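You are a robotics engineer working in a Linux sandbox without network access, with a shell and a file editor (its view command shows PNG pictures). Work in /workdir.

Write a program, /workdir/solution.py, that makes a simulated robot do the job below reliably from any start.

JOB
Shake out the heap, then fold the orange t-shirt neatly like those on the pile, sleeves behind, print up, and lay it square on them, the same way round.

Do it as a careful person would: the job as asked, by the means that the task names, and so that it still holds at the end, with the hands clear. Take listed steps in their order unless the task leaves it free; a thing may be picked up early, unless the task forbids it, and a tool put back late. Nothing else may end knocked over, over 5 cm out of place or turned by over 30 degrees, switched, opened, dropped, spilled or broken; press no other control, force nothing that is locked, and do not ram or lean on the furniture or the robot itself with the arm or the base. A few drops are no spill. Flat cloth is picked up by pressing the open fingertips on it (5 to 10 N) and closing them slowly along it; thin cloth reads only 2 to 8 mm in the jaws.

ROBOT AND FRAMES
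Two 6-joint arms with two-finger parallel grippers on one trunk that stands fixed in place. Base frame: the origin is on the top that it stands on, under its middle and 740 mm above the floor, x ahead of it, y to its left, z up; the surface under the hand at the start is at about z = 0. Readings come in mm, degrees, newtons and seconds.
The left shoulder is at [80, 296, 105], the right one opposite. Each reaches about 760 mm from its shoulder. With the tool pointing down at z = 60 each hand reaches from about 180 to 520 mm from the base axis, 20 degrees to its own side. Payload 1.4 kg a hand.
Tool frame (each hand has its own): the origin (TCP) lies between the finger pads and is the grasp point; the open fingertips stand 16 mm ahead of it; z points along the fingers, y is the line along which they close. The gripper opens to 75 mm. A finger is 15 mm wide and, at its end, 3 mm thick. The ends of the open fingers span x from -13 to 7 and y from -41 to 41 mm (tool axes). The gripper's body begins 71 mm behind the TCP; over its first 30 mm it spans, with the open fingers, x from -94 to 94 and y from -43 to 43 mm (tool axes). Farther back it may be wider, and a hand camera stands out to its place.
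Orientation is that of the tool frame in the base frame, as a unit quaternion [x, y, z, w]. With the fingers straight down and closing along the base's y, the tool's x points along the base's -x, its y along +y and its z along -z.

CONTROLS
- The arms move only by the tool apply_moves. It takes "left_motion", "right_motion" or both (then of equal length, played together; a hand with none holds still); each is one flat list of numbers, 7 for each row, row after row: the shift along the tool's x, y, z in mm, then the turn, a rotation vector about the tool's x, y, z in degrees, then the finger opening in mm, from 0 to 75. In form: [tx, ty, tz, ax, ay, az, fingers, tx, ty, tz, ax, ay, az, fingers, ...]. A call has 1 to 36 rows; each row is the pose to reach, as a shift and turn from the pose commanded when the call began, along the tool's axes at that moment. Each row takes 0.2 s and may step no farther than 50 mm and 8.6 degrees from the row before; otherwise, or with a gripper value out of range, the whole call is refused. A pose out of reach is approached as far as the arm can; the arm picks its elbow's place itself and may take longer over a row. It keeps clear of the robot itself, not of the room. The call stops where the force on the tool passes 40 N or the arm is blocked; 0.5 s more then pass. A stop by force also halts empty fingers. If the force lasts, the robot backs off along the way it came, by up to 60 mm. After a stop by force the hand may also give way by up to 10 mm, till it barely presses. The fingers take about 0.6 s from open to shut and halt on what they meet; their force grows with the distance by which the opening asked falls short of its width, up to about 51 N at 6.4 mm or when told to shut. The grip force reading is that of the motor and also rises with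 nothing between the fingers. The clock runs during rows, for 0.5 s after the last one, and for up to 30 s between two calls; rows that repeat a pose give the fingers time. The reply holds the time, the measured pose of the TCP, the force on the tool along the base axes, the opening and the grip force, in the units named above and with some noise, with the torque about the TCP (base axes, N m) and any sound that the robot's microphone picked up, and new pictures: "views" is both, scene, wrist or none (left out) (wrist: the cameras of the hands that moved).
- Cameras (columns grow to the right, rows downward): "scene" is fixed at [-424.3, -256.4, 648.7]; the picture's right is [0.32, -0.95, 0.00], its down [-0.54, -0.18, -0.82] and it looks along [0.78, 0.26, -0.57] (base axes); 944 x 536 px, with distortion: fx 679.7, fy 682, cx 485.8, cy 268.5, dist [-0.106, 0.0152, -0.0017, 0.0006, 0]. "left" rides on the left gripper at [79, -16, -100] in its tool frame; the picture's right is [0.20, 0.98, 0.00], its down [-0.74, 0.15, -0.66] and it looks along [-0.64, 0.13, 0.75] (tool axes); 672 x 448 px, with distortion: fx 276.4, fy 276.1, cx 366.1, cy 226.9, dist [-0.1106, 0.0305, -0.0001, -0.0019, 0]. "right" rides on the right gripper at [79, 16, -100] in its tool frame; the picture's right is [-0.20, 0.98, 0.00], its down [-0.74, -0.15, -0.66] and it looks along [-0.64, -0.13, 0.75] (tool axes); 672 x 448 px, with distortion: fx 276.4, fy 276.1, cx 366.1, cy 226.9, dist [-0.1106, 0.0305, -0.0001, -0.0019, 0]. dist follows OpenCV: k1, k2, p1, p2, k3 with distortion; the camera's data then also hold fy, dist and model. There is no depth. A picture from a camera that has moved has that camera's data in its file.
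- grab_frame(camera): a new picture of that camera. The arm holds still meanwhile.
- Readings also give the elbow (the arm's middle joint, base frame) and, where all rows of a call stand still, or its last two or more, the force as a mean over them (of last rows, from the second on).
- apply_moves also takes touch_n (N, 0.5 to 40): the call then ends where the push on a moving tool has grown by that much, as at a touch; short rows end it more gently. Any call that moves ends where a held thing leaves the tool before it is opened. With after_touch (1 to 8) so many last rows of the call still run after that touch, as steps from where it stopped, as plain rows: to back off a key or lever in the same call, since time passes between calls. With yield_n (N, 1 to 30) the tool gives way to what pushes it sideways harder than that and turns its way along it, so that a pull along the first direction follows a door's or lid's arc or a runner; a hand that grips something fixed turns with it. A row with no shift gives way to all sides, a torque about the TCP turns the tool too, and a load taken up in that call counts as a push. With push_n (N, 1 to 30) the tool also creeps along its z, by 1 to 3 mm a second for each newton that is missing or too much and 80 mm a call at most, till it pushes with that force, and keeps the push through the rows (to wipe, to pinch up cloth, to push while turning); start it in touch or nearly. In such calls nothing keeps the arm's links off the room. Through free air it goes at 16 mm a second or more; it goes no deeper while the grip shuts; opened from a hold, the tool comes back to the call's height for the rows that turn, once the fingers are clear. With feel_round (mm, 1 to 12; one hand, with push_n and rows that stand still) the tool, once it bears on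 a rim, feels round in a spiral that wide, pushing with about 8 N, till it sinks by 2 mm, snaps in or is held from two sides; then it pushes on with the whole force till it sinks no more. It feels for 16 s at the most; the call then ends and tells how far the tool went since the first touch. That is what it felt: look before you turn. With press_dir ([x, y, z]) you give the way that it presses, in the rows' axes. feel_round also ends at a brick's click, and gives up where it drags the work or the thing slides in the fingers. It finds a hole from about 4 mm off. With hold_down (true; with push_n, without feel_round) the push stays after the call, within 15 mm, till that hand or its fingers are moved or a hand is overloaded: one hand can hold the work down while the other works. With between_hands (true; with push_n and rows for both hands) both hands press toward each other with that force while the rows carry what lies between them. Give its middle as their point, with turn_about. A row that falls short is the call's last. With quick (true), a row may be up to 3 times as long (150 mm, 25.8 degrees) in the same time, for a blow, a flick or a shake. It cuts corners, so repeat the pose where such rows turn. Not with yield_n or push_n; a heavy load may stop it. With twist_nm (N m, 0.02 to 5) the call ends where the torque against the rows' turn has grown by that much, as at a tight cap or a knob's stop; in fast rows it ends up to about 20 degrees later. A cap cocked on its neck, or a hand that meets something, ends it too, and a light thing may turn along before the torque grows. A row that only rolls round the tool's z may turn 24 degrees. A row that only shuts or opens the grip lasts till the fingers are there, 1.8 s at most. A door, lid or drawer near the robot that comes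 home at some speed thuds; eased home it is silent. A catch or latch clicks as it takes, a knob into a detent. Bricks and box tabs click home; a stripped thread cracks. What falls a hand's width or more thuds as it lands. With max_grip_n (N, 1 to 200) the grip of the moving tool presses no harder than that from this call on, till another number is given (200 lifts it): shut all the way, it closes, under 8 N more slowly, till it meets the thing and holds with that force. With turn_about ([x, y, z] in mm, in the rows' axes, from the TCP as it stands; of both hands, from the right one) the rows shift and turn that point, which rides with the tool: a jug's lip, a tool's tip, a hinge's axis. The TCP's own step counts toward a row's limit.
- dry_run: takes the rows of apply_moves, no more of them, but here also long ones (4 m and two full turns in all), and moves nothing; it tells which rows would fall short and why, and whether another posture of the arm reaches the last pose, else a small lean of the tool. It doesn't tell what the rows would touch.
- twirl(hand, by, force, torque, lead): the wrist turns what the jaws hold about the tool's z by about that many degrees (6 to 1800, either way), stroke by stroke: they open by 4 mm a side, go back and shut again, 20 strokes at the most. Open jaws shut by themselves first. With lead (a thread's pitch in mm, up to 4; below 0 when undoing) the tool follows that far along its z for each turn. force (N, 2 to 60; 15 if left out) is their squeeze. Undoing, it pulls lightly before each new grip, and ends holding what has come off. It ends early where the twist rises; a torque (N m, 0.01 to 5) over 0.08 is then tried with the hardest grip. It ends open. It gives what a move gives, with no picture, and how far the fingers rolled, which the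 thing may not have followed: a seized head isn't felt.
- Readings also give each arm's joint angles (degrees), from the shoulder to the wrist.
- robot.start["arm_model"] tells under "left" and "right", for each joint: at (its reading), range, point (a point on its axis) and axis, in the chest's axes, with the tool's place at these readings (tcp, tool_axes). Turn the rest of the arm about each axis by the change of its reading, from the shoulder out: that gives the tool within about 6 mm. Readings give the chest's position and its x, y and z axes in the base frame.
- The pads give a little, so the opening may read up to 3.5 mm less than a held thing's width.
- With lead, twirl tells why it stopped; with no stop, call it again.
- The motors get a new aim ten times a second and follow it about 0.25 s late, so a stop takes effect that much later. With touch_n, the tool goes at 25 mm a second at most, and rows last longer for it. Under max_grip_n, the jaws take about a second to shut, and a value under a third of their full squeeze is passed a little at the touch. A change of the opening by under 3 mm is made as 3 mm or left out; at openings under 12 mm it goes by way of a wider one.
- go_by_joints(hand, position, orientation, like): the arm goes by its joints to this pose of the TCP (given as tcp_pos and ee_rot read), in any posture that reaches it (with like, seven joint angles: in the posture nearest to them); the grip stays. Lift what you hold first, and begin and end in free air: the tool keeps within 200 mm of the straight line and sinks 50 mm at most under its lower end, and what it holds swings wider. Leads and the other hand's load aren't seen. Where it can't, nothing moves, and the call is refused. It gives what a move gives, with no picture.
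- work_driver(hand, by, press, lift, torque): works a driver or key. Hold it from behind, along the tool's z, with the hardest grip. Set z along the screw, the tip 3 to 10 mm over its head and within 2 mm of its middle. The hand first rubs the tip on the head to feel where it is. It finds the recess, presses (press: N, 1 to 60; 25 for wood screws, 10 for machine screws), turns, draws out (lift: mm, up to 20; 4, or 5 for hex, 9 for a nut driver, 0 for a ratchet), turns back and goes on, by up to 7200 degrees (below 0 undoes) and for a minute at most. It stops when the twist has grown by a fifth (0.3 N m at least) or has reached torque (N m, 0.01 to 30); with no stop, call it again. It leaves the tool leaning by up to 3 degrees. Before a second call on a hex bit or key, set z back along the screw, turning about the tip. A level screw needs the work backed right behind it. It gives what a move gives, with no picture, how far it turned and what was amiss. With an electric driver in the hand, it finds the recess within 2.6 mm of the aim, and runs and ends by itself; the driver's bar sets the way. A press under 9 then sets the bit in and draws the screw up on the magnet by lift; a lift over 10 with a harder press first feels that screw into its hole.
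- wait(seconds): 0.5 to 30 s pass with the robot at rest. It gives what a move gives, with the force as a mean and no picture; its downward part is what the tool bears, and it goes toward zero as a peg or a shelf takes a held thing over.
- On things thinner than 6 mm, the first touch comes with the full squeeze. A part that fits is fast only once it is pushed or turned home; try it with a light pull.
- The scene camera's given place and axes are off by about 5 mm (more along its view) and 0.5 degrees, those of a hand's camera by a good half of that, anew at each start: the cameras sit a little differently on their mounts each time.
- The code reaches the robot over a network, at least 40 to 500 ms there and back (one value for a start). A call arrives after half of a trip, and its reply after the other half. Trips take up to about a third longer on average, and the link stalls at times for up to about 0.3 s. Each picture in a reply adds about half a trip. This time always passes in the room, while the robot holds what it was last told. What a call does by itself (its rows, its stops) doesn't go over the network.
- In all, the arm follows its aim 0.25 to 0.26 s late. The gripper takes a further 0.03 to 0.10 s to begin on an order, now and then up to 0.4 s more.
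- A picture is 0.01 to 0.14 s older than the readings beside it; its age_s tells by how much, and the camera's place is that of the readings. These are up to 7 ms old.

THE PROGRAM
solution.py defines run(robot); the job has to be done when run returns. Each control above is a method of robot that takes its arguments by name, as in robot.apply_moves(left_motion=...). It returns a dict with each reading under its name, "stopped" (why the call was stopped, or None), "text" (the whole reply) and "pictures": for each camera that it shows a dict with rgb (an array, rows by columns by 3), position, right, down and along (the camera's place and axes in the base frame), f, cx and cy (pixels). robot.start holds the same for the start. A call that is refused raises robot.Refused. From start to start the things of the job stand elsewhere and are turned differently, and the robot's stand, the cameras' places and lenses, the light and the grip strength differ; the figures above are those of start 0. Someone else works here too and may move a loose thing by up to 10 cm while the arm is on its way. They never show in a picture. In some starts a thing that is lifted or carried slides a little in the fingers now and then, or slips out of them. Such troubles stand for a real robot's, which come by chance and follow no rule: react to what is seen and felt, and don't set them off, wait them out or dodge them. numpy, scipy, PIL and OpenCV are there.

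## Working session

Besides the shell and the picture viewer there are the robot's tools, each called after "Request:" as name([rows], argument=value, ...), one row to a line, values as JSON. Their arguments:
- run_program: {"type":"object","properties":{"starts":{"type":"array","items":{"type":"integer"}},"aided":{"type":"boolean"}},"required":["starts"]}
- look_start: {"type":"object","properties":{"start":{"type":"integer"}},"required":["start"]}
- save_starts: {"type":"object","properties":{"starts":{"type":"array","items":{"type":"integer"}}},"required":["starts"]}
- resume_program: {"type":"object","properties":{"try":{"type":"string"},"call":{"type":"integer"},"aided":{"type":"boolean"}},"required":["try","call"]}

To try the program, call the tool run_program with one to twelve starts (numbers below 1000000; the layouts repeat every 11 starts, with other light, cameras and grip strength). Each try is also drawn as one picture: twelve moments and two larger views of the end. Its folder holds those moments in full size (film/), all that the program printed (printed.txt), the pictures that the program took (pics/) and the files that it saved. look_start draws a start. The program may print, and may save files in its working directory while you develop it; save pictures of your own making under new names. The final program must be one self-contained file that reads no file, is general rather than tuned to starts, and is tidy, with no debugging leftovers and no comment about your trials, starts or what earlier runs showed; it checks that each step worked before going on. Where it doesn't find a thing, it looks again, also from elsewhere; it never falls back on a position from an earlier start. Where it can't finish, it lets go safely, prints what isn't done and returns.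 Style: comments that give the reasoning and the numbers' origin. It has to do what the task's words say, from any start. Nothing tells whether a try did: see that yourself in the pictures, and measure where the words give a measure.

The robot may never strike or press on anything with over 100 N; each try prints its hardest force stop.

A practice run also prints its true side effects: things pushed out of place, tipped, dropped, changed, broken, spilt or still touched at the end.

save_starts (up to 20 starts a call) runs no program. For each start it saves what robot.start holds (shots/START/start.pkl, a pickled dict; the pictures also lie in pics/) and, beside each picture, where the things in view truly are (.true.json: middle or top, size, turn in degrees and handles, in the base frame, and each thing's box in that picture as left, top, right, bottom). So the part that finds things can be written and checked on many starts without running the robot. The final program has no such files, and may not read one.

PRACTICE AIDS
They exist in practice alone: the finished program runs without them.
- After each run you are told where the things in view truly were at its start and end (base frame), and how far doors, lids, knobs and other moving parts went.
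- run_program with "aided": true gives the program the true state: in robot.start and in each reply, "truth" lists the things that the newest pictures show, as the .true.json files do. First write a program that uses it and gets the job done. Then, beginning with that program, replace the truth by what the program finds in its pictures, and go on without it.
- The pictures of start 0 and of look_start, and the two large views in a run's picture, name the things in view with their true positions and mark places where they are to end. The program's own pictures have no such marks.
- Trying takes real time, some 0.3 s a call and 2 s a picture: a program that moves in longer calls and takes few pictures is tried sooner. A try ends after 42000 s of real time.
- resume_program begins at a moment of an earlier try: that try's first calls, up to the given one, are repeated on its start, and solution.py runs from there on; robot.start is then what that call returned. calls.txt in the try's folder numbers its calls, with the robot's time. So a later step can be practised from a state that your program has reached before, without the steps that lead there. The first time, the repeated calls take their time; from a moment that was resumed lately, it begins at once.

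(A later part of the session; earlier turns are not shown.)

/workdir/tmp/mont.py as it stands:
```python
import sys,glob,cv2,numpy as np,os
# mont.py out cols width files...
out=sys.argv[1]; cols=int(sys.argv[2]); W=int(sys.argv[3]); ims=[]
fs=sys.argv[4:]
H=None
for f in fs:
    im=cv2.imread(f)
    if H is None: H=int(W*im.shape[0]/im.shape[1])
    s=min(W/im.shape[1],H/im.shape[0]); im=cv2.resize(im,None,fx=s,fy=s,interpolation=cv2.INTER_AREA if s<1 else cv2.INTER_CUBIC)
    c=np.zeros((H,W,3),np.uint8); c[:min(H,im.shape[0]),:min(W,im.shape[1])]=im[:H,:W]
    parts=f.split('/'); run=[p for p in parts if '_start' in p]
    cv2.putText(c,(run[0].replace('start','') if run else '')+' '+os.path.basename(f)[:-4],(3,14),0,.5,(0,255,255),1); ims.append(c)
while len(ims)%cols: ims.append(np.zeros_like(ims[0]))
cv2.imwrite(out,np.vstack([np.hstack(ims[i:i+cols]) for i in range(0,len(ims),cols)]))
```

```bash
cd /workdir; for s in 0 2 3 5 6 7 8 9 10 11 13 15; do echo "== $s"; grep -v '^#' runs/017_start$s/log.txt | grep -v '^    \[' | grep -v '^  after\|^  notch\|^span\|^cost' | cut -c1-200; done | head -330
```

```text
== 0
variant tM
calib 860 444.0 460.0 -764.0 {'left': array([0.2, 0.2], dtype=float32), 'right': array([0.2, 0.2], dtype=float32), 'scene': array([0.1, 0.2], dtype=float32)}
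  view 1 trail call 12 area 28068 unseen 0
  view 2 trail call 23 area 35556 unseen 0
  view 3 trail call 34 area 34608 unseen 0
  view 4 spread call 45 area 36068 unseen 0
  view 5 spread call 57 area 46988 unseen 0
  view 6 hem call 71 area 61748 unseen 0
  flat: yoke 2.2 print 0 up False length 314
  view 7 side128 call 86 area 88368 unseen 0
  flat: yoke 1.2 print 4104 up True length 384
  view 8 side-84 call 101 area 91616 unseen 0
strip half 103 length 382 misfit 1.5 way -9 bow 3.2 [298. 301. 278. 246. 257. 262.] print 3532.0 125.27541716001971
  view 9 fold1 call 114 area 95572 unseen 0
strip half 115 length 377 misfit 1.1 way -1 bow 3.2 [194. 193. 191. 191. 189. 198.] print 3072.0 129.25999521237475
  view 10 strip call 125 area 70208 unseen 0
packet [ 304.4 -177.4] 83 [225.8 212.5] fill 0.93
tow plan cost 534 lead 180
  view 11 packet call 137 area 44480 unseen 0
grip at 92 planned 101
packet [ 158.3 -518.3] -23 [195.2 209.1] fill 0.90
off [-15.3 -17.3] turn -1 [('blue', [154.0, -523.0, 30.0], -132.0), ('grey', [167.0, -523.0, 10.0], -127.0)]
  view 12 end call 155 area 36888 unseen 41
nudge [ 250.7 -441.3] [0.4 0.9] [18.2 13.7] 0 miss 6
packet [ 171.5 -502.9] -13 [193.4 201.4] fill 0.89
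off [-8.9  1.9] turn 9 [('blue', [151.0, -541.0, 30.0], -132.0), ('grey', [164.0, -540.0, 10.0], -127.0)]
  view 13 end call 168 area 34856 unseen 16
nudge [ 203.  -610.8] [-0.2 -1. ] [-13.2 -12.7] -6 miss 14
packet [ 169.5 -513.5] -18 [191.7 211.4] fill 0.89
off [-6.7 -8.7] turn 4 [('blue', [152.0, -537.0, 30.0], -130.0), ('grey', [165.0, -536.0, 10.0], -125.0)]
  view 14 end call 181 area 36112 unseen 15
== 2
variant tLk
calib 1036 444.0 464.0 -740.0 {'left': array([0.1, 0.1], dtype=float32), 'right': array([0.1, 0.1], dtype=float32), 'scene': array([0.1, 0.2], dtype=float32)}
  view 1 trail call 12 area 28316 unseen 0
  view 2 trail call 26 area 42856 unseen 0
  view 3 spread call 37 area 44060 unseen 0
  view 4 spread call 49 area 37344 unseen 0
  view 5 hem call 61 area 60464 unseen 0
  flat: yoke 1.7 print 3872 up True length 298
  view 6 side-84 call 76 area 86328 unseen 0
strip half 102 length 371 misfit 3.6 way 2 bow 5.4 [266. 309. 292. 229. 240. 234.] print 4076.0 103.03614959725279
  view 7 fold1 call 92 area 88236 unseen 0
strip half 118 length 380 misfit 3.3 way 7 bow 4.5 [183. 174. 162. 158. 166. 165.] print 4064.0 100.45750860132492
  view 8 strip call 103 area 61772 unseen 0
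packet [ 303.2 -227.1] 80 [255.9 178.4] fill 0.93
tow plan cost 102 lead 180
  view 9 packet call 122 area 42316 unseen 0
grip at 105 planned 116
packet [ 130.8 -532.3] 6 [228.  178.6] fill 0.89
off [ -5.9 -10.1] turn -8 [('blue', [134.0, -521.0, 30.0], -76.0), ('grey', [141.0, -522.0, 10.0], -79.0)]
  view 10 end call 140 area 36188 unseen 11
nudge [ 176.2 -438. ] [-0.1  1. ] [-9.9 18.9] 7 miss 6
packet [ 121.2 -523.7] 13 [217.6 201.2] fill 0.89
off [-13.1   0.5] turn -1 [('blue', [133.0, -531.0, 30.0], -80.0), ('grey', [140.0, -533.0, 10.0], -82.0)]
  view 11 end call 153 area 39044 unseen 14
no nudge helps
== 3
variant HU
calib 1126 444.0 464.0 -756.0 {'left': array([0.1, 0.2], dtype=float32), 'right': array([0.2, 0.2], dtype=float32), 'scene': array([0.3, 0.3], dtype=float32)}
  view 1 trail call 12 area 28188 unseen 0
  view 2 trail call 23 area 35508 unseen 0
  view 3 spread call 34 area 34184 unseen 0
  view 4 spread call 48 area 34924 unseen 0
  flat: yoke 4.5 print 0 up False length 322
  view 5 hem call 62 area 75268 unseen 0
  flat: yoke 4.3 print 3724 up True length 298
  view 6 hem call 75 area 76496 unseen 0
  flat: yoke 3.9 print 3860 up True length 308
  view 7 spread call 88 area 80352 unseen 0
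  flat: yoke 5.4 print 0 up False length 259
  view 8 hem call 102 area 73996 unseen 0
  view 9 spread call 115 area 71620 unseen 0
  view 10 spread call 129 area 63528 unseen 0
  view 11 hem call 143 area 62692 unseen 0
Traceback (most recent call last):
  File "solution.py", line 1198, in run
    try: experiment(Spy(robot))
         ~~~~~~~~~~^^^^^^^^^^^^
  File "solution.py", line 1335, in experiment
    fold_all(w, w.shake_out(s), spy, var, centre, c)
                ~~~~~~~~~~~^^^
  File "solution.py", line 1097, in shake_out
    raise Trouble("the shirt could not be laid flat")
<run_path>.Trouble: the shirt could not be laid flat

== 5
variant tMD
calib 1070 444.0 464.0 -756.0 {'left': array([0.1, 0.2], dtype=float32), 'right': array([0.2, 0.2], dtype=float32), 'scene': array([0.2, 0.2], dtype=float32)}
  view 1 trail call 12 area 28728 unseen 0
  view 2 spread call 23 area 52748 unseen 0
  flat: yoke 1.6 print 2060 up True length 275
  view 3 side-84 call 35 area 77660 unseen 0
strip half 95 length 389 misfit 1.2 way -1 bow 1.9 [224. 293. 267. 240. 243. 244.] print 4184.0 94.54475734910838
  view 4 fold1 call 49 area 92396 unseen 0
strip half 101 length 385 misfit 1.3 way 0 bow 2.6 [176. 178. 179. 182. 186. 187.] print 4308.0 96.05385981194613
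  view 5 strip call 60 area 68488 unseen 0
packet [ 327.8 -225.1] 89 [220.4 189.1] fill 0.92
tow plan cost 417 lead 180
  view 6 packet call 78 area 38500 unseen 0
grip at 93 planned 98
packet [ 203.1 -513.7] -14 [201.  185.1] fill 0.91
off [-18.  -31.1] turn -16 [('blue', [193.0, -484.0, 30.0], -103.0), ('grey', [227.0, -488.0, 10.0], -90.0)]
  view 7 end call 96 area 34036 unseen 40
nudge [ 278.2 -439.7] [0.2 1. ] [-0.6 52.5] 16 miss 3
packet [ 210.8 -504.8] 7 [198.1 191.6] fill 0.83
off [-10.  -22.4] turn 5 [('blue', [193.0, -484.0, 30.0], -103.0), ('grey', [227.0, -488.0, 10.0], -90.0)]
  view 8 end call 109 area 31428 unseen 20
nudge [ 227.5 -411. ] [-0.1  1. ] [16.9 21. ] -5 miss 2
packet [ 226. -494.] 7 [181.2 236. ] fill 0.80
off [  5.6 -12.2] turn 5 [('blue', [191.0, -510.0, 30.0], -101.0), ('grey', [225.0, -502.0, 10.0], -89.0)]
  view 9 end call 122 area 34096 unseen 2
== 6
variant tHk
calib 1119 444.0 464.0 -748.0 {'left': array([0.2, 0.3], dtype=float32), 'right': array([0.2, 0.3], dtype=float32), 'scene': array([0.2, 0.3], dtype=float32)}
  view 1 trail call 12 area 28040 unseen 0
  view 2 spread call 23 area 42432 unseen 0
  view 3 hem call 35 area 31616 unseen 0
  view 4 spread call 48 area 42312 unseen 0
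  view 5 trail call 62 area 33520 unseen 0
  view 6 spread call 73 area 45168 unseen 0
  flat: yoke 1.2 print 0 up False length 251
  view 7 hem call 85 area 73460 unseen 0
  flat: yoke 2.3 print 0 up False length 302
  view 8 side128 call 98 area 86232 unseen 0
TROUBLE a move was cut short: stopped in row 6 (left hand): the arm was blocked (forearm on something outside); the commanded pose is now the measured one
  view 9 trail call 115 area 41136 unseen 0
  view 10 spread call 126 area 48056 unseen 0
Traceback (most recent call last):
  File "solution.py", line 1198, in run
    try: experiment(Spy(robot))
         ~~~~~~~~~~^^^^^^^^^^^^
  File "solution.py", line 1335, in experiment
    fold_all(w, w.shake_out(s), spy, var, centre, c)
                ~~~~~~~~~~~^^^
  File "solution.py", line 1097, in shake_out
    raise Trouble("the shirt could not be laid flat")
<run_path>.Trouble: the shirt could not be laid flat

== 7
variant LU
calib 982 444.0 464.0 -756.0 {'left': array([0.2, 0.2], dtype=float32), 'right': array([0.2, 0.2], dtype=float32), 'scene': array([0.2, 0.2], dtype=float32)}
  view 1 trail call 12 area 28776 unseen 0
  view 2 trail call 23 area 35668 unseen 0
  view 3 spread call 34 area 37704 unseen 0
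  view 4 spread call 48 area 33624 unseen 0
  view 5 spread call 62 area 46168 unseen 0
  flat: yoke 4.1 print 0 up False length 343
  view 6 hem call 76 area 76980 unseen 0
  view 7 hem call 89 area 70812 unseen 0
  flat: yoke 2.4 print 0 up False length 287
  view 8 side128 call 104 area 79604 unseen 0
  flat: yoke 1.9 print 4044 up True length 348
  view 9 side-84 call 120 area 86340 unseen 0
strip half 100 length 367 misfit 3.1 way -5 bow 13.6 [288. 312. 292. 259. 256. 240.] print 3464.0 119.70259416423056
  view 10 fold1 call 135 area 92300 unseen 0
strip half 104 length 380 misfit 1.8 way -7 bow 10.4 [183. 185. 184. 191. 200. 202.] print 3956.0 119.10098479103098
  view 11 strip call 146 area 69148 unseen 0
packet [ 329.5 -260.4] 87 [254.6 200.1] fill 0.88
tow plan cost 160 lead 180
  view 12 packet call 165 area 44960 unseen 0
grip at 98 planned 115
packet [ 130.  -520.6] 0 [221.4 208.3] fill 0.81
off [-1.7 -6.4] turn -6 [('blue', [130.0, -526.0, 30.0], -86.0), ('grey', [138.0, -518.0, 10.0], -87.0)]
  view 13 end call 183 area 37372 unseen 15
nudge [ 185.  -417.6] [-0.  1.] [-9.4 13. ] 5 miss 4
packet [ 124.5 -505.8] 11 [223.5 199. ] fill 0.81
off [-5.6  8.8] turn 5 [('blue', [130.0, -530.0, 30.0], -87.0), ('grey', [138.0, -520.0, 10.0], -87.0)]
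  view 14 end call 196 area 36116 unseen 10
nudge [ 196.7 -588.6] [ 0.2 -1. ] [ -0.7 -15.4] -4 miss 5
packet [ 118.3 -502.1] 8 [216.6 215.2] fill 0.82
off [-11.4  13.2] turn 2 [('blue', [122.0, -517.0, 30.0], -83.0), ('grey', [129.0, -505.0, 10.0], -83.0)]
  view 15 end call 209 area 38108 unseen 12
== 8
variant MDk
calib 895 444.0 464.0 -768.8 {'left': array([0.2, 0.2], dtype=float32), 'right': array([0.2, 0.2], dtype=float32), 'scene': array([0.2, 0.2], dtype=float32)}
  view 1 trail call 12 area 29324 unseen 0
  view 2 trail call 23 area 36568 unseen 0
  view 3 spread call 34 area 43916 unseen 0
  view 4 spread call 46 area 43936 unseen 0
  view 5 spread call 58 area 60056 unseen 0
  view 6 hem call 70 area 60252 unseen 0
  flat: yoke 3.3 print 0 up False length 299
  view 7 side128 call 85 area 85572 unseen 0
MISSED
  flat: yoke 2.1 print 0 up False length 306
  view 8 side128 call 93 area 87740 unseen 0
  flat: yoke 2.5 print 4012 up True length 383
  view 9 side-84 call 108 area 94392 unseen 0
strip half 105 length 381 misfit 3.3 way 1 bow 6.3 [284. 288. 255. 262. 264. 268.] print 3524.0 117.6119354597037
  view 10 fold1 call 121 area 98080 unseen 0
strip half 111 length 388 misfit 1.3 way -2 bow 7.7 [182. 183. 182. 184. 182. 176.] print 4332.0 119.8925166963732
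  view 11 strip call 132 area 68208 unseen 0
packet [ 303.4 -221. ] 84 [218.4 196.4] fill 0.91
tow plan cost 250 lead 180
  view 12 packet call 148 area 38916 unseen 2
grip at 88 planned 97
packet [ 170.  -512.7] -5 [194.1 191.5] fill 0.91
off [-14.4  -7. ] turn -8 [('blue', [142.0, -506.0, 30.0], -99.0), ('grey', [191.0, -511.0, 10.0], -90.0)]
  view 13 end call 166 area 33664 unseen 26
nudge [ 233.1 -422.9] [0.1 1. ] [-1.4 20.3] 5 miss 14
packet [ 119.  -437.2] -17 [166.5 148.3] fill 0.82
off [-61.4  71.1] turn -20 [('blue', [142.0, -509.0, 30.0], -100.0), ('grey', [191.0, -512.0, 10.0], -90.0)]
  view 14 end call 179 area 20264 unseen 48
nudge [ 126.8 -507.5] [-0.3 -1. ] [ 78.6 -65. ] 25 miss 15
packet [ 148.1 -477.1] 10 [178.  211.7] fill 0.78
off [-34.3  29.7] turn 7 [('blue', [148.0, -498.0, 30.0], -100.0), ('grey', [196.0, -500.0, 10.0], -90.0)]
  view 15 end call 192 area 29552 unseen 35
== 9
variant tLD
calib 686 448.0 468.0 -772.8 {'left': array([0.1, 0.2], dtype=float32), 'right': array([0.2, 0.2], dtype=float32), 'scene': array([0.2, 0.2], dtype=float32)}
  view 1 trail call 12 area 27000 unseen 0
  view 2 spread call 23 area 44688 unseen 0
  view 3 hem call 35 area 67704 unseen 0
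  flat: yoke 3.8 print 0 up False length 296
  view 4 hem call 48 area 87432 unseen 0
  flat: yoke 5.2 print 0 up False length 329
  view 5 spread call 61 area 92396 unseen 0
  flat: yoke 4.3 print 4148 up False length 292
  view 6 hem call 75 area 80916 unseen 0
  flat: yoke 2.9 print 0 up False length 270
  view 7 hem call 90 area 78316 unseen 0
  flat: yoke 2.6 print 0 up False length 288
  view 8 side128 call 105 area 81560 unseen 0
MISSED
  flat: yoke 1.8 print 0 up False length 291
  view 9 side128 call 113 area 83128 unseen 0
  flat: yoke 1.2 print 4212 up True length 356
  view 10 side-84 call 129 area 89680 unseen 0
strip half 114 length 388 misfit 1.3 way 2 bow 3.6 [283. 274. 287. 254. 258. 256.] print 3552.0 121.36763960617812
  view 11 fold1 call 142 area 97128 unseen 0
strip half 114 length 385 misfit 1.6 way 1 bow 3.2 [180. 178. 176. 177. 174. 177.] print 4276.0 122.42684463504469
  view 12 strip call 153 area 65568 unseen 0
packet [ 309.2 -245.7] 94 [255.  187.4] fill 0.90
tow plan cost 507 lead 180
  view 13 packet call 171 area 42896 unseen 0
grip at 111 planned 115
packet [ 243.3 -420.7] -45 [161.7 328.2] fill 0.79
off [19.8 52.2] turn -40 [('blue', [176.0, -479.0, 30.0], -111.0), ('grey', [204.0, -482.0, 10.0], -104.0)]
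  view 14 end call 189 area 41860 unseen 70
nudge [ 118.2 -506.2] [-0.7 -0.7] [  27.8 -129.7] 40 miss 3
packet [ 244.4 -470.2] -31 [155.3 315.9] fill 0.88
off [25.3  3. ] turn -26 [('blue', [192.0, -464.0, 30.0], -113.0)]
  view 15 end call 202 area 43200 unseen 68
nudge [ 208.5 -384.5] [-0.9  0.5] [-62.8 -12.1] 25 miss 5
packet [ 214.6 -470. ] -9 [184.1 294.1] fill 0.81
off [-4.5  0.6] turn -4 [('blue', [203.0, -471.0, 30.0], -119.0), ('grey', [228.0, -480.0, 10.0], -112.0)]
  view 16 end call 215 area 44080 unseen 56
== 10
variant tM
calib 1066 444.0 460.0 -772.0 {'left': array([0.2, 0.2], dtype=float32), 'right': array([0.1, 0.2], dtype=float32), 'scene': array([0.2, 0.2], dtype=float32)}
  view 1 trail call 12 area 24828 unseen 0
  view 2 trail call 23 area 46928 unseen 0
  view 3 spread call 34 area 40764 unseen 0
  view 4 spread call 48 area 35692 unseen 0
  view 5 hem call 62 area 59972 unseen 0
  view 6 spread call 75 area 53272 unseen 0
  view 7 spread call 89 area 72912 unseen 0
  view 8 spread call 103 area 59340 unseen 0
  view 9 hem call 117 area 70084 unseen 0
  view 10 hem call 132 area 59080 unseen 0
MISSED
  view 11 hem call 140 area 61180 unseen 0
Traceback (most recent call last):
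  File "solution.py", line 1198, in run
    try: experiment(Spy(robot))
         ~~~~~~~~~~^^^^^^^^^^^^
  File "solution.py", line 1335, in experiment
    fold_all(w, w.shake_out(s), spy, var, centre, c)
                ~~~~~~~~~~~^^^
  File "solution.py", line 1097, in shake_out
    raise Trouble("the shirt could not be laid flat")
<run_path>.Trouble: the shirt could not be laid flat

== 11
variant Mk
calib 708 444.0 464.0 -748.8 {'left': array([0.2, 0.3], dtype=float32), 'right': array([0.2, 0.3], dtype=float32), 'scene': array([0.2, 0.3], dtype=float32)}
  view 1 trail call 12 area 26784 unseen 0
  view 2 trail call 23 area 36860 unseen 0
  view 3 spread call 34 area 32896 unseen 0
  view 4 spread call 48 area 46460 unseen 0
  view 5 hem call 65 area 61600 unseen 5
  flat: yoke 1.9 print 0 up False length 290
  view 6 side128 call 80 area 82056 unseen 0
MISSED
  flat: yoke 1.4 print 0 up False length 291
  view 7 side128 call 88 area 82564 unseen 0
  flat: yoke 1.3 print 4024 up True length 371
  view 8 side-84 call 103 area 89572 unseen 0
strip half 126 length 376 misfit 1.2 way 4 bow 2.8 [251. 291. 288. 251. 245. 236.] print 3768.0 125.21671789517421
  view 9 fold1 call 116 area 92560 unseen 0
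strip half 127 length 375 misfit 2.0 way 2 bow 2.6 [179. 178. 178. 181. 181. 188.] print 4744.0 124.80023343679275
  view 10 strip call 127 area 65728 unseen 0
Traceback (most recent call last):
  File "solution.py", line 1198, in run
    try: experiment(Spy(robot))
         ~~~~~~~~~~^^^^^^^^^^^^
  File "solution.py", line 1335, in experiment
    fold_all(w, w.shake_out(s), spy, var, centre, c)
    ~~~~~~~~^^^^^^^^^^^^^^^^^^^^^^^^^^^^^^^^^^^^^^^^
  File "solution.py", line 1320, in fold_all
    again(w, 8, lambda s: half_fold(w, s, spy, var)); s = w.survey(12); pk = Packet(s, direction(90)); hanging(w, spy, 'packet')
    ~~~~~^^^^^^^^^^^^^^^^^^^^^^^^^^^^^^^^^^^^^^^^^^^
  File "solution.py", line 1136, in again
    try: return fn(w.survey(z))
                ~~^^^^^^^^^^^^^
  File "solution.py", line 1320, in <lambda>
    again(w, 8, lambda s: half_fold(w, s, spy, var)); s = w.survey(12); pk = Packet(s, direction(90)); hanging(w, spy, 'packet')
                          ~~~~~~~~~^^^^^^^^^^^^^^^^
  File "solution.py", line 1232, in half_fold
    show(s, 'strip', list(spots.values()), spy=spy); w.pinch(gs, opening=40)
                                                     ~~~~~~~^^^^^^^^^^^^^^^^
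  File "solution.py", line 811, in pinch
    self.go({**{h: self.raised(h, 14, q[h]) for h in grasps}, "pace": 0.6},
    ~~~~~~~^^^^^^^^^^^^^^^^^^^^^^^^^^^^^^^^^^^^^^^^^^^^^^^^^^^^^^^^^^^^^^^^
  File "solution.py", line 705, in go
    raise Trouble("a move was cut short: " + why)
<run_path>.Trouble: a move was cut short: stopped in row 5 (right hand): the force on the tool passed its limit at 40 N (the readings are from after the stop); the commanded pose is now the measured o

== 13
variant tMUk
calib 898 444.0 464.0 -740.0 {'left': array([0.2, 0.2], dtype=float32), 'right': array([0.1, 0.2], dtype=float32), 'scene': array([0.2, 0.2], dtype=float32)}
  view 1 trail call 12 area 29048 unseen 0
  view 2 spread call 26 area 47324 unseen 0
  view 3 spread call 40 area 43356 unseen 0
  view 4 spread call 54 area 48908 unseen 0
  view 5 spread call 68 area 30128 unseen 0
```

```bash
cd /workdir && for s in 13 15; do echo "== $s"; grep -v '^#' runs/017_start$s/log.txt | grep -v '^    \[' | grep -v '^  after\|^  notch\|^span\|^cost' | cut -c1-200 | grep -v '^  File\|^    \|^Trace'; done; python3 tmp/mont.py tmp/m1.jpg 4 1900 $(for s in 0 2 5 7 8 9 15; do ls runs/017_start$s/v*_fold1.jpg runs/017_start$s/v*_strip.jpg runs/017_start$s/v*_packet.jpg; ls runs/017_start$s/v*_end.jpg | head -1; done | head -16)
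```

```text
== 13
variant tMUk
calib 898 444.0 464.0 -740.0 {'left': array([0.2, 0.2], dtype=float32), 'right': array([0.1, 0.2], dtype=float32), 'scene': array([0.2, 0.2], dtype=float32)}
  view 1 trail call 12 area 29048 unseen 0
  view 2 spread call 26 area 47324 unseen 0
  view 3 spread call 40 area 43356 unseen 0
  view 4 spread call 54 area 48908 unseen 0
  view 5 spread call 68 area 30128 unseen 0
  view 6 spread call 82 area 36204 unseen 0
  view 7 trail call 94 area 25540 unseen 0
  view 8 trail call 105 area 42384 unseen 0
<run_path>.Trouble: the shirt could not be laid flat

== 15
variant tHD
calib 793 444.0 464.0 -740.0 {'left': array([0.2, 0.2], dtype=float32), 'right': array([0.2, 0.2], dtype=float32), 'scene': array([0.1, 0.2], dtype=float32)}
  view 1 trail call 12 area 29132 unseen 0
  view 2 trail call 23 area 35936 unseen 0
  view 3 spread call 34 area 46608 unseen 0
  view 4 spread call 48 area 41092 unseen 0
  view 5 spread call 60 area 58532 unseen 0
  view 6 hem call 75 area 58480 unseen 0
  flat: yoke 1.8 print 0 up False length 307
  view 7 side128 call 88 area 88156 unseen 0
  flat: yoke 2.8 print 4300 up True length 372
  view 8 side-84 call 103 area 91984 unseen 0
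strip half 124 length 376 misfit 2.1 way 9 bow 1.8 [281. 277. 259. 253. 241. 231.] print 4036.0 131.95159062989498
  view 9 fold1 call 118 area 90456 unseen 0
strip half 127 length 374 misfit 2.3 way 8 bow 4.5 [189. 195. 197. 198. 192. 188.] print 5108.0 130.46147337049004
  view 10 strip call 129 area 69400 unseen 0
packet [ 289. -164.] 90 [215.2 205. ] fill 0.94
tow plan cost 258 lead 180
  view 11 packet call 142 area 41308 unseen 0
grip at 86 planned 96
packet [ 226.6 -524.2] 11 [186.1 195.2] fill 0.86
off [  1.7 -30.8] turn -10 [('blue', [152.0, -510.0, 30.0], -94.0)]
  view 12 end call 160 area 31332 unseen 5
nudge [ 209.4 -435.8] [-0.2  1. ] [-27.6  25.3] 9 miss 4
packet [ 224.1 -516.5] 14 [167.3 226.7] fill 0.86
off [  2.1 -22.8] turn -7 [('blue', [156.0, -536.0, 30.0], -97.0)]
  view 13 end call 173 area 32456 unseen 0
nudge [ 196.8 -406.9] [-0.2  1. ] [-22.6  17.4] 7 miss 1
packet [ 220.2 -501.5] 21 [165.6 239.5] fill 0.84
off [ 3.8 -7.3] turn 0 [('blue', [156.0, -536.0, 30.0], -97.0), ('grey', [211.0, -525.0, 10.0], -82.0)]
  view 14 end call 186 area 33148 unseen 9
```

View /workdir/tmp/m1.jpg

```text
read_image /workdir/tmp/m1.jpg failed: ret.returncode=1, ret.stderr=b'convert: the picture is 7600x5412 pixels; each side may be at most 4096\n'
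```

```bash
cd /workdir && cat tmp/mont.py; python3 tmp/mont.py tmp/m1.jpg 4 480 $(for s in 0 2 5 7 8 9 15; do ls runs/017_start$s/v*_fold1.jpg runs/017_start$s/v*_strip.jpg runs/017_start$s/v*_packet.jpg; ls runs/017_start$s/v*_end.jpg | head -1; done | head -16); python3 tmp/mont.py tmp/m2.jpg 4 480 $(for s in 8 9 15; do ls runs/017_start$s/v*_fold1.jpg runs/017_start$s/v*_strip.jpg runs/017_start$s/v*_packet.jpg; ls runs/017_start$s/v*_end.jpg | head -1; done | head -16)
```

```text
import sys,glob,cv2,numpy as np,os
# mont.py out cols width files...
out=sys.argv[1]; cols=int(sys.argv[2]); W=int(sys.argv[3]); ims=[]
fs=sys.argv[4:]
H=None
for f in fs:
    im=cv2.imread(f)
    if H is None: H=int(W*im.shape[0]/im.shape[1])
    s=min(W/im.shape[1],H/im.shape[0]); im=cv2.resize(im,None,fx=s,fy=s,interpolation=cv2.INTER_AREA if s<1 else cv2.INTER_CUBIC)
    c=np.zeros((H,W,3),np.uint8); c[:min(H,im.shape[0]),:min(W,im.shape[1])]=im[:H,:W]
    parts=f.split('/'); run=[p for p in parts if '_start' in p]
    cv2.putText(c,(run[0].replace('start','') if run else '')+' '+os.path.basename(f)[:-4],(3,14),0,.5,(0,255,255),1); ims.append(c)
while len(ims)%cols: ims.append(np.zeros_like(ims[0]))
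cv2.imwrite(out,np.vstack([np.hstack(ims[i:i+cols]) for i in range(0,len(ims),cols)]))
```

View /workdir/tmp/m1.jpg

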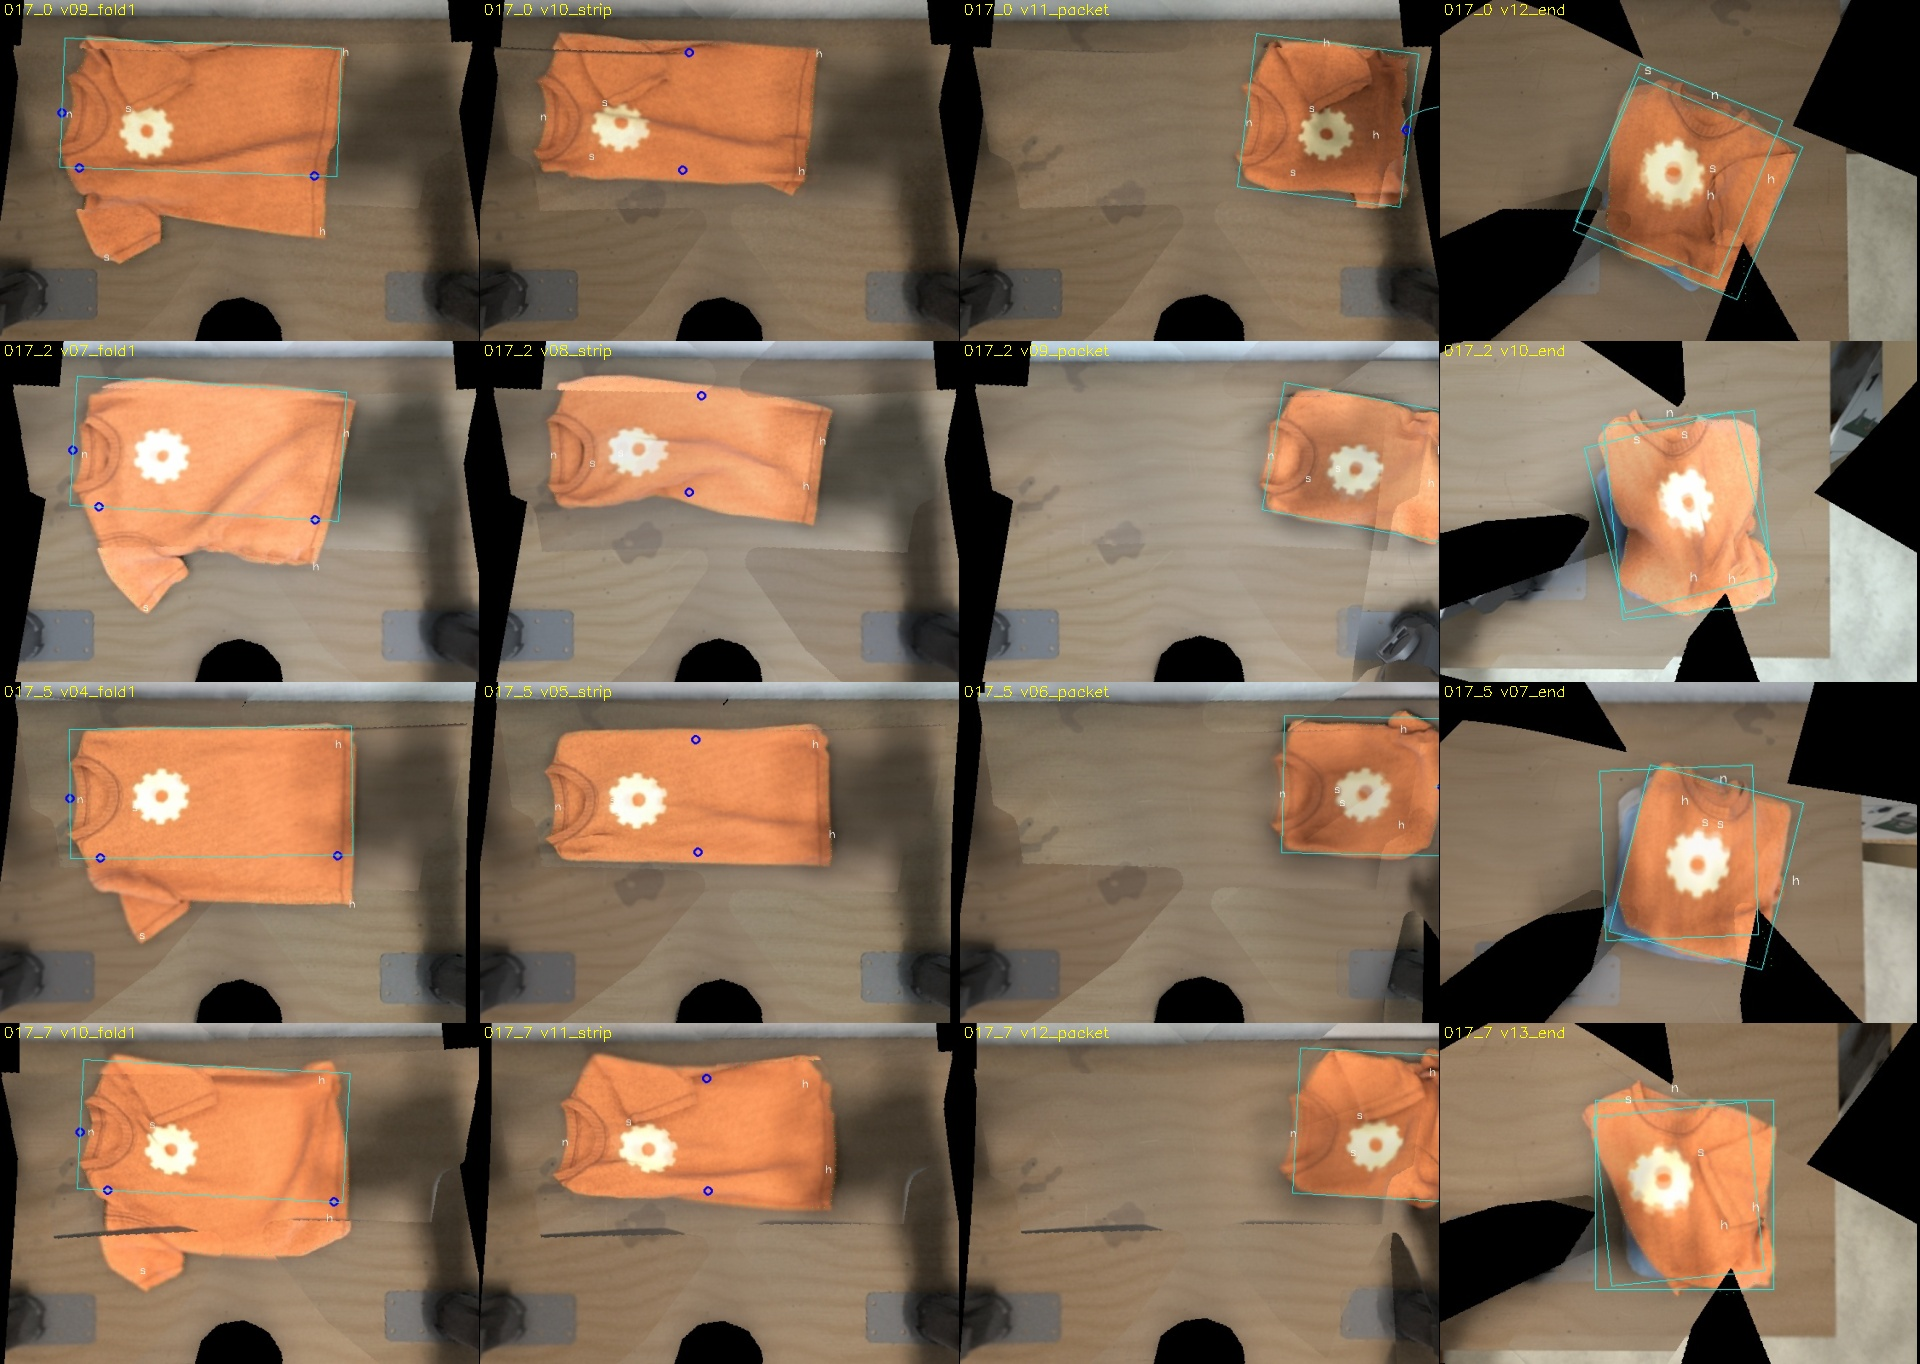

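View /workdir/tmp/m2.jpg

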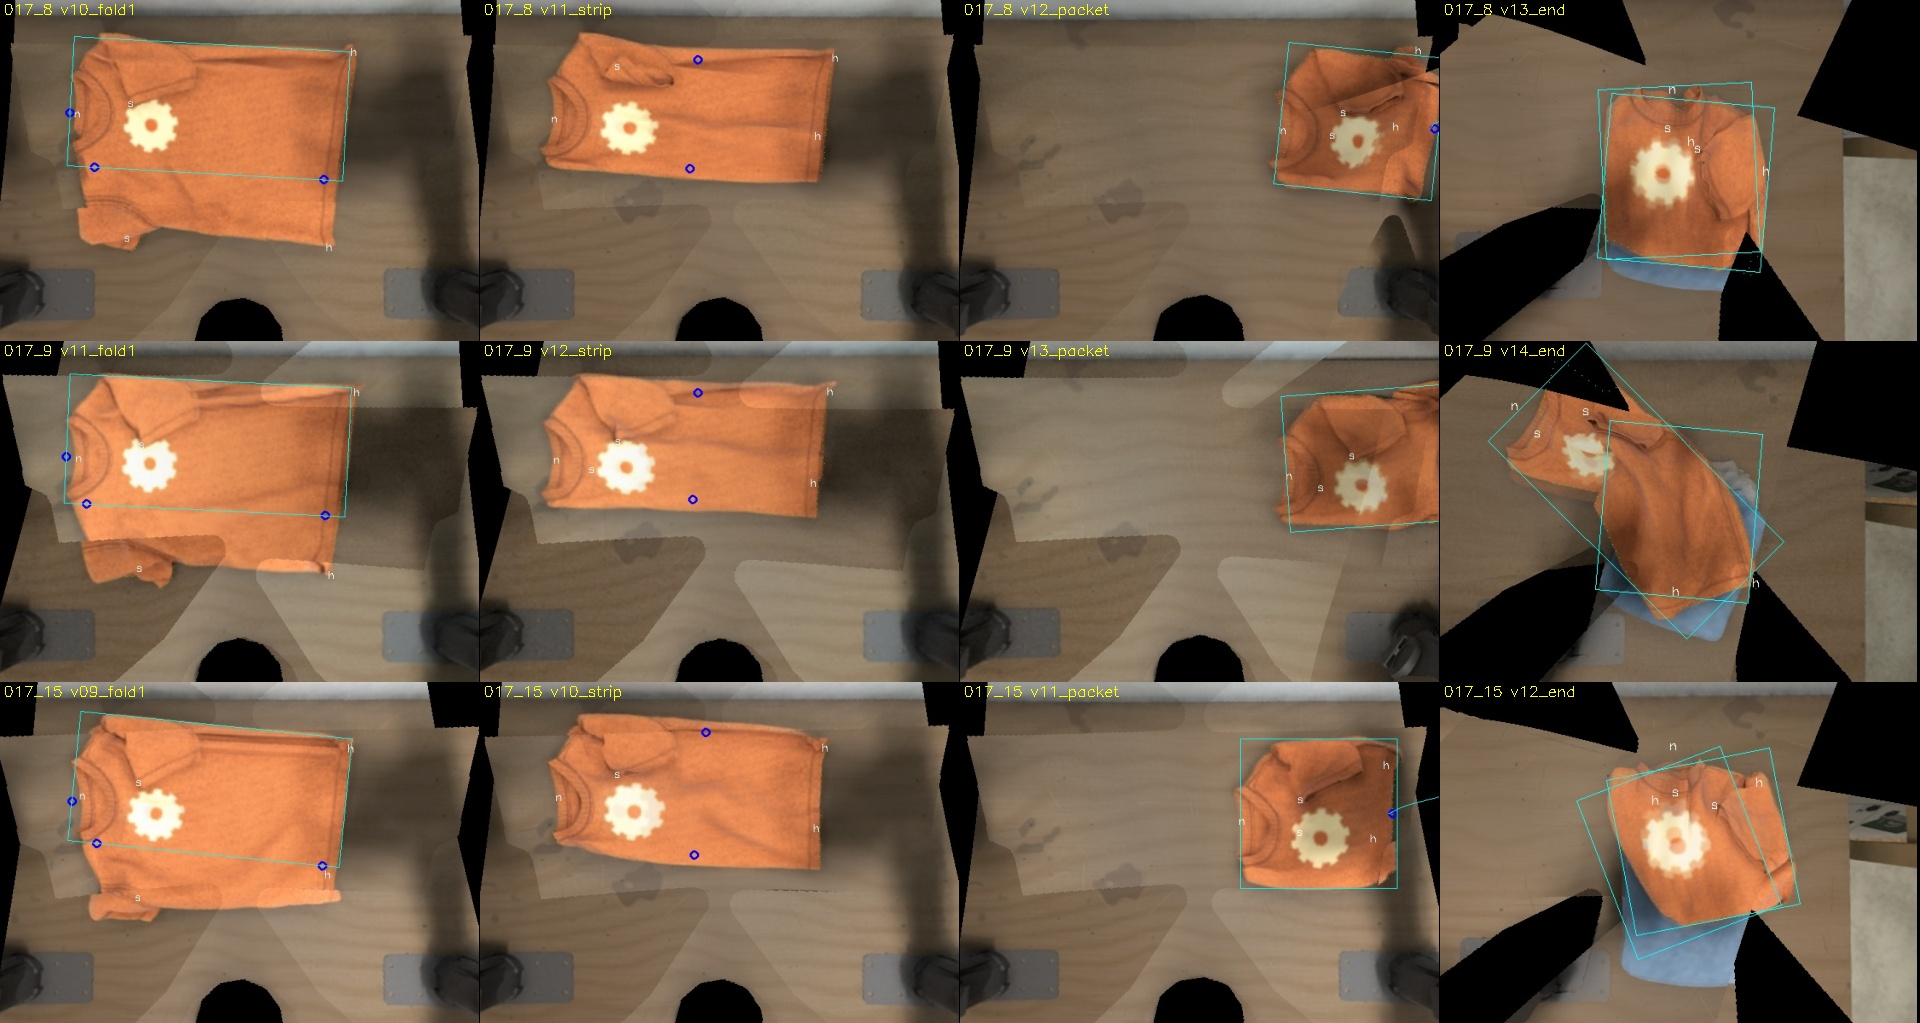

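```bash
cd /workdir && ls runs/017_start5; python3 tmp/mont.py tmp/m1.jpg 3 660 runs/017_start5/h*.jpg runs/017_start5/v0[789]_end.jpg
```

```text
calib.pkl
calls.txt
film
film.png
h04_fold2.jpg
h05_half.jpg
h05_packet.jpg
h06_towA.jpg
h06_towA_r.jpg
h06_towB.jpg
h06_towB_r.jpg
h07_end.jpg
h08_end.jpg
h09_end.jpg
log.txt
pics
printed.txt
solution.py
v01.pkl
v01_trail.jpg
v02.pkl
v02_spread.jpg
v03.pkl
v03_side-84.jpg
v04.pkl
v04_fold1.jpg
v05.pkl
v05_strip.jpg
v06.pkl
v06_packet.jpg
v07.pkl
v07_end.jpg
v08.pkl
v08_end.jpg
v09.pkl
v09_end.jpg
```

View /workdir/tmp/m1.jpg

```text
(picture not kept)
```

View /workdir/runs/017_start2/film.png

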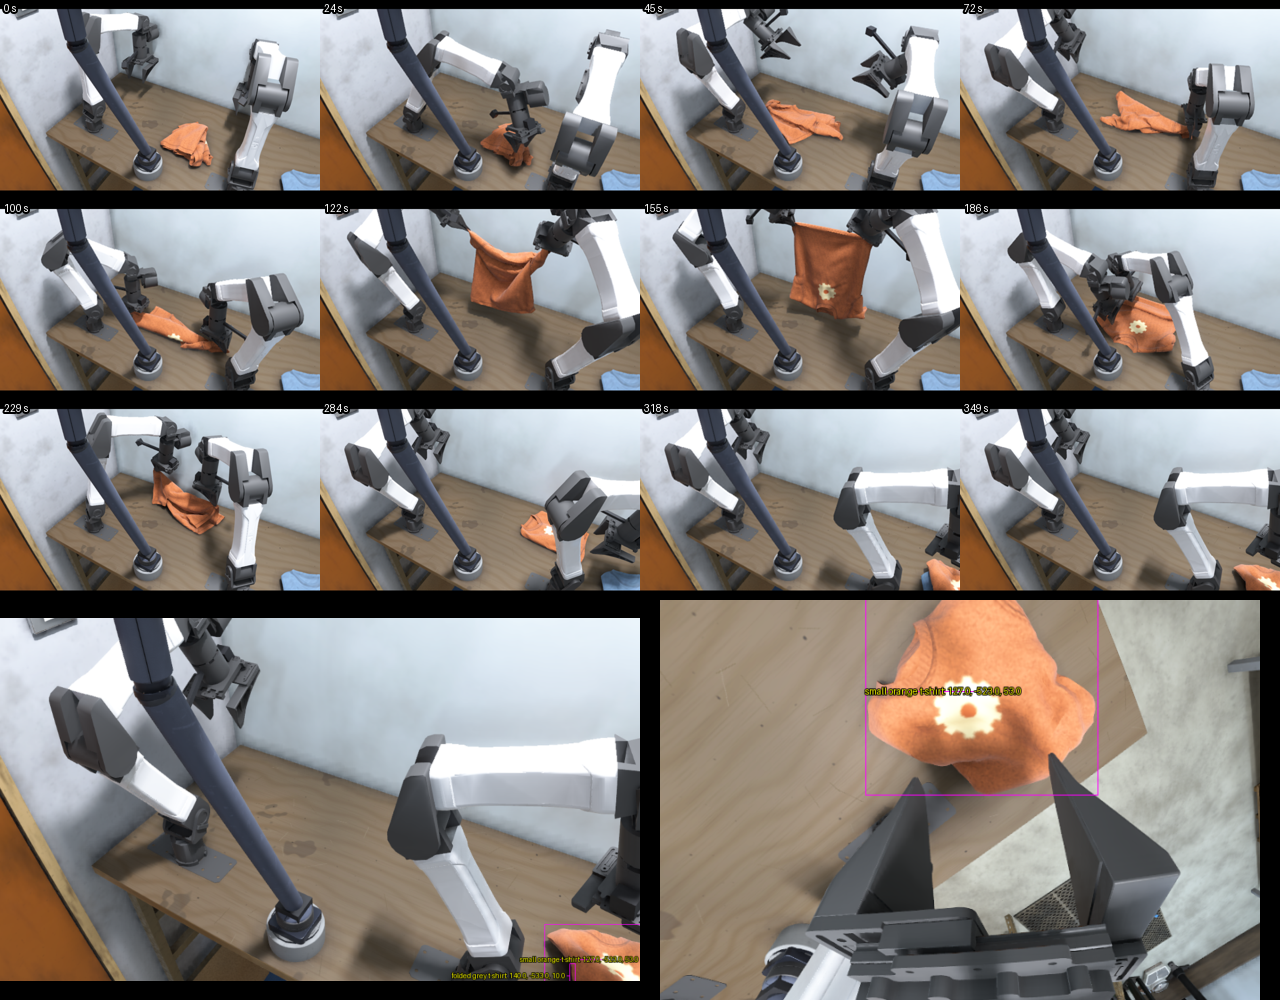

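```bash
cd /workdir && for r in 012 013 016; do for d in runs/${r}_start*; do echo -n "$d: $(grep -m1 variant $d/log.txt) "; ls $d | grep '^v.*jpg' | sed 's/.jpg//; s/^v//' | tr '\n' ' '; echo; done; done
```

```text
runs/012_start0: variant s 01_heap 02_trail1 03_ends 04_hem 05_faceup 
runs/012_start10: variant s 01_heap 02_ends 03_sleeves 04_corner 05_corner 06_corner 
runs/012_start11: variant p 01_heap 02_trail1 03_ends 04_corner 05_sleeves 06_hem 07_faceup 
runs/012_start13: variant zs 01_heap 02_trail1 03_ends 04_sleeves 05_hem 06_faceup 
runs/012_start15: variant 1 01_heap 02_trail1 03_ends 04_hem 05_faceup 06_fold1 07_strip 08_pile 
runs/012_start2: variant zs 01_heap 02_trail1 03_ends 04_corner 05_hem 06_faceup 07_strip 08_packet 09_pile 
runs/012_start3: variant p 01_heap 02_trail1 03_hem 04_corner 05_corner 06_corner 07_corner 
runs/012_start5: variant s 01_heap 02_trail1 03_ends 04_hem 05_faceup 06_fold1 
runs/012_start6: variant z1 01_heap 02_ends 03_corner 04_corner 05_sleeves 06_hem 07_faceup 08_strip 09_pile 
runs/012_start7: variant s 01_heap 02_trail1 03_ends 04_corner 05_hem 06_faceup 07_fold1 08_strip 09_packet 10_pile 
runs/012_start8: variant zp 01_heap 02_trail1 03_ends 04_sleeves 05_hem 06_faceup 07_strip 08_packet 09_pile 
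runs/012_start9: variant 1 01_heap 02_ends 03_corner 04_corner 05_hem 06_faceup 
runs/013_start0: variant HS 01_pile 02_trail 03_spread 04_spread 05_lay365 06_trail 07_trail 08_spread 09_spread 
runs/013_start10: variant MB 01_pile 02_trail 03_trail 04_spread 05_spread 06_spread 07_spread 08_lay365 
runs/013_start11: variant LS 01_pile 02_trail 03_trail 04_spread 05_spread 06_spread 07_trail 08_trail 09_trail 
runs/013_start13: variant 2BU 01_pile 02_trail 03_trail 04_spread 05_spread 06_trail 07_trail 08_trail 
runs/013_start15: variant MS 01_pile 02_trail 03_trail 04_lay365 05_trail 06_spread 07_spread 08_lay365 
runs/013_start2: variant LB 01_pile 02_trail 03_trail 04_spread 05_trail 06_trail 07_spread 08_spread 
runs/013_start3: variant 2B 01_pile 02_trail 03_trail 04_spread 05_spread 06_lay365 07_lay335 08_trail 09_spread 10_spread 
runs/013_start5: variant LS 01_pile 02_trail 03_spread 04_lay365 05_faceup 
runs/013_start6: variant HBU 01_pile 02_trail 03_trail 04_spread 05_spread 06_lay365 07_trail 08_spread 
runs/013_start7: variant 2S 01_pile 02_trail 03_trail 04_spread 05_spread 06_lay365 07_lay365 08_lay365 09_lay335 
runs/013_start8: variant MB 01_pile 02_trail 03_trail 04_spread 05_lay365 06_lay335 07_lay365 08_lay365 
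runs/013_start9: variant HBU 01_pile 02_trail 03_trail 04_trail 05_spread 06_spread 07_lay365 08_trail 09_trail 
runs/016_start0: variant HS 01_trail 02_trail 03_trail 04_spread 05_spread 06_spread 07_hem 08_side-118 09_side-83 10_fold1 11_strip 12_packet 13_packet 14_end 
runs/016_start10: variant MB 01_trail 02_trail 03_spread 04_spread 05_spread 06_spread 07_hem 
runs/016_start11: variant LS 01_trail 02_trail 03_trail 04_spread 05_spread 06_spread 07_spread 
runs/016_start13: variant 2BU 01_trail 02_spread 03_spread 04_hem 05_side118 06_side118 07_side-83 08_fold1 09_strip 10_packet 11_end 
runs/016_start15: variant MS 01_trail 02_spread 03_side118 04_hem 05_hem 06_hem 07_hem 
runs/016_start2: variant LB 01_trail 02_spread 03_hem 04_side118 05_hem 06_hem 07_hem 
runs/016_start3: variant 2B 01_trail 02_trail 03_trail 04_spread 05_spread 06_hem 07_side-118 08_side-83 09_fold1 10_strip 11_packet 12_end 
runs/016_start5: variant LS 01_trail 02_spread 03_side-118 04_hem 05_spread 06_spread 07_hem 
runs/016_start6: variant HBU 01_trail 02_spread 03_spread 04_spread 05_hem 06_hem 07_side-118 
runs/016_start7: variant 2S 01_trail 02_trail 03_spread 04_hem 05_spread 06_hem 07_side-118 
runs/016_start8: variant MB 01_trail 02_trail 03_spread 04_spread 05_spread 06_hem 07_side-118 08_side-83 09_fold1 10_strip 11_packet 12_end 
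runs/016_start9: variant HBU 01_trail 02_trail 03_spread 04_spread 05_hem 06_side118 07_side-83 08_fold1 09_strip 10_packet 11_end 
```

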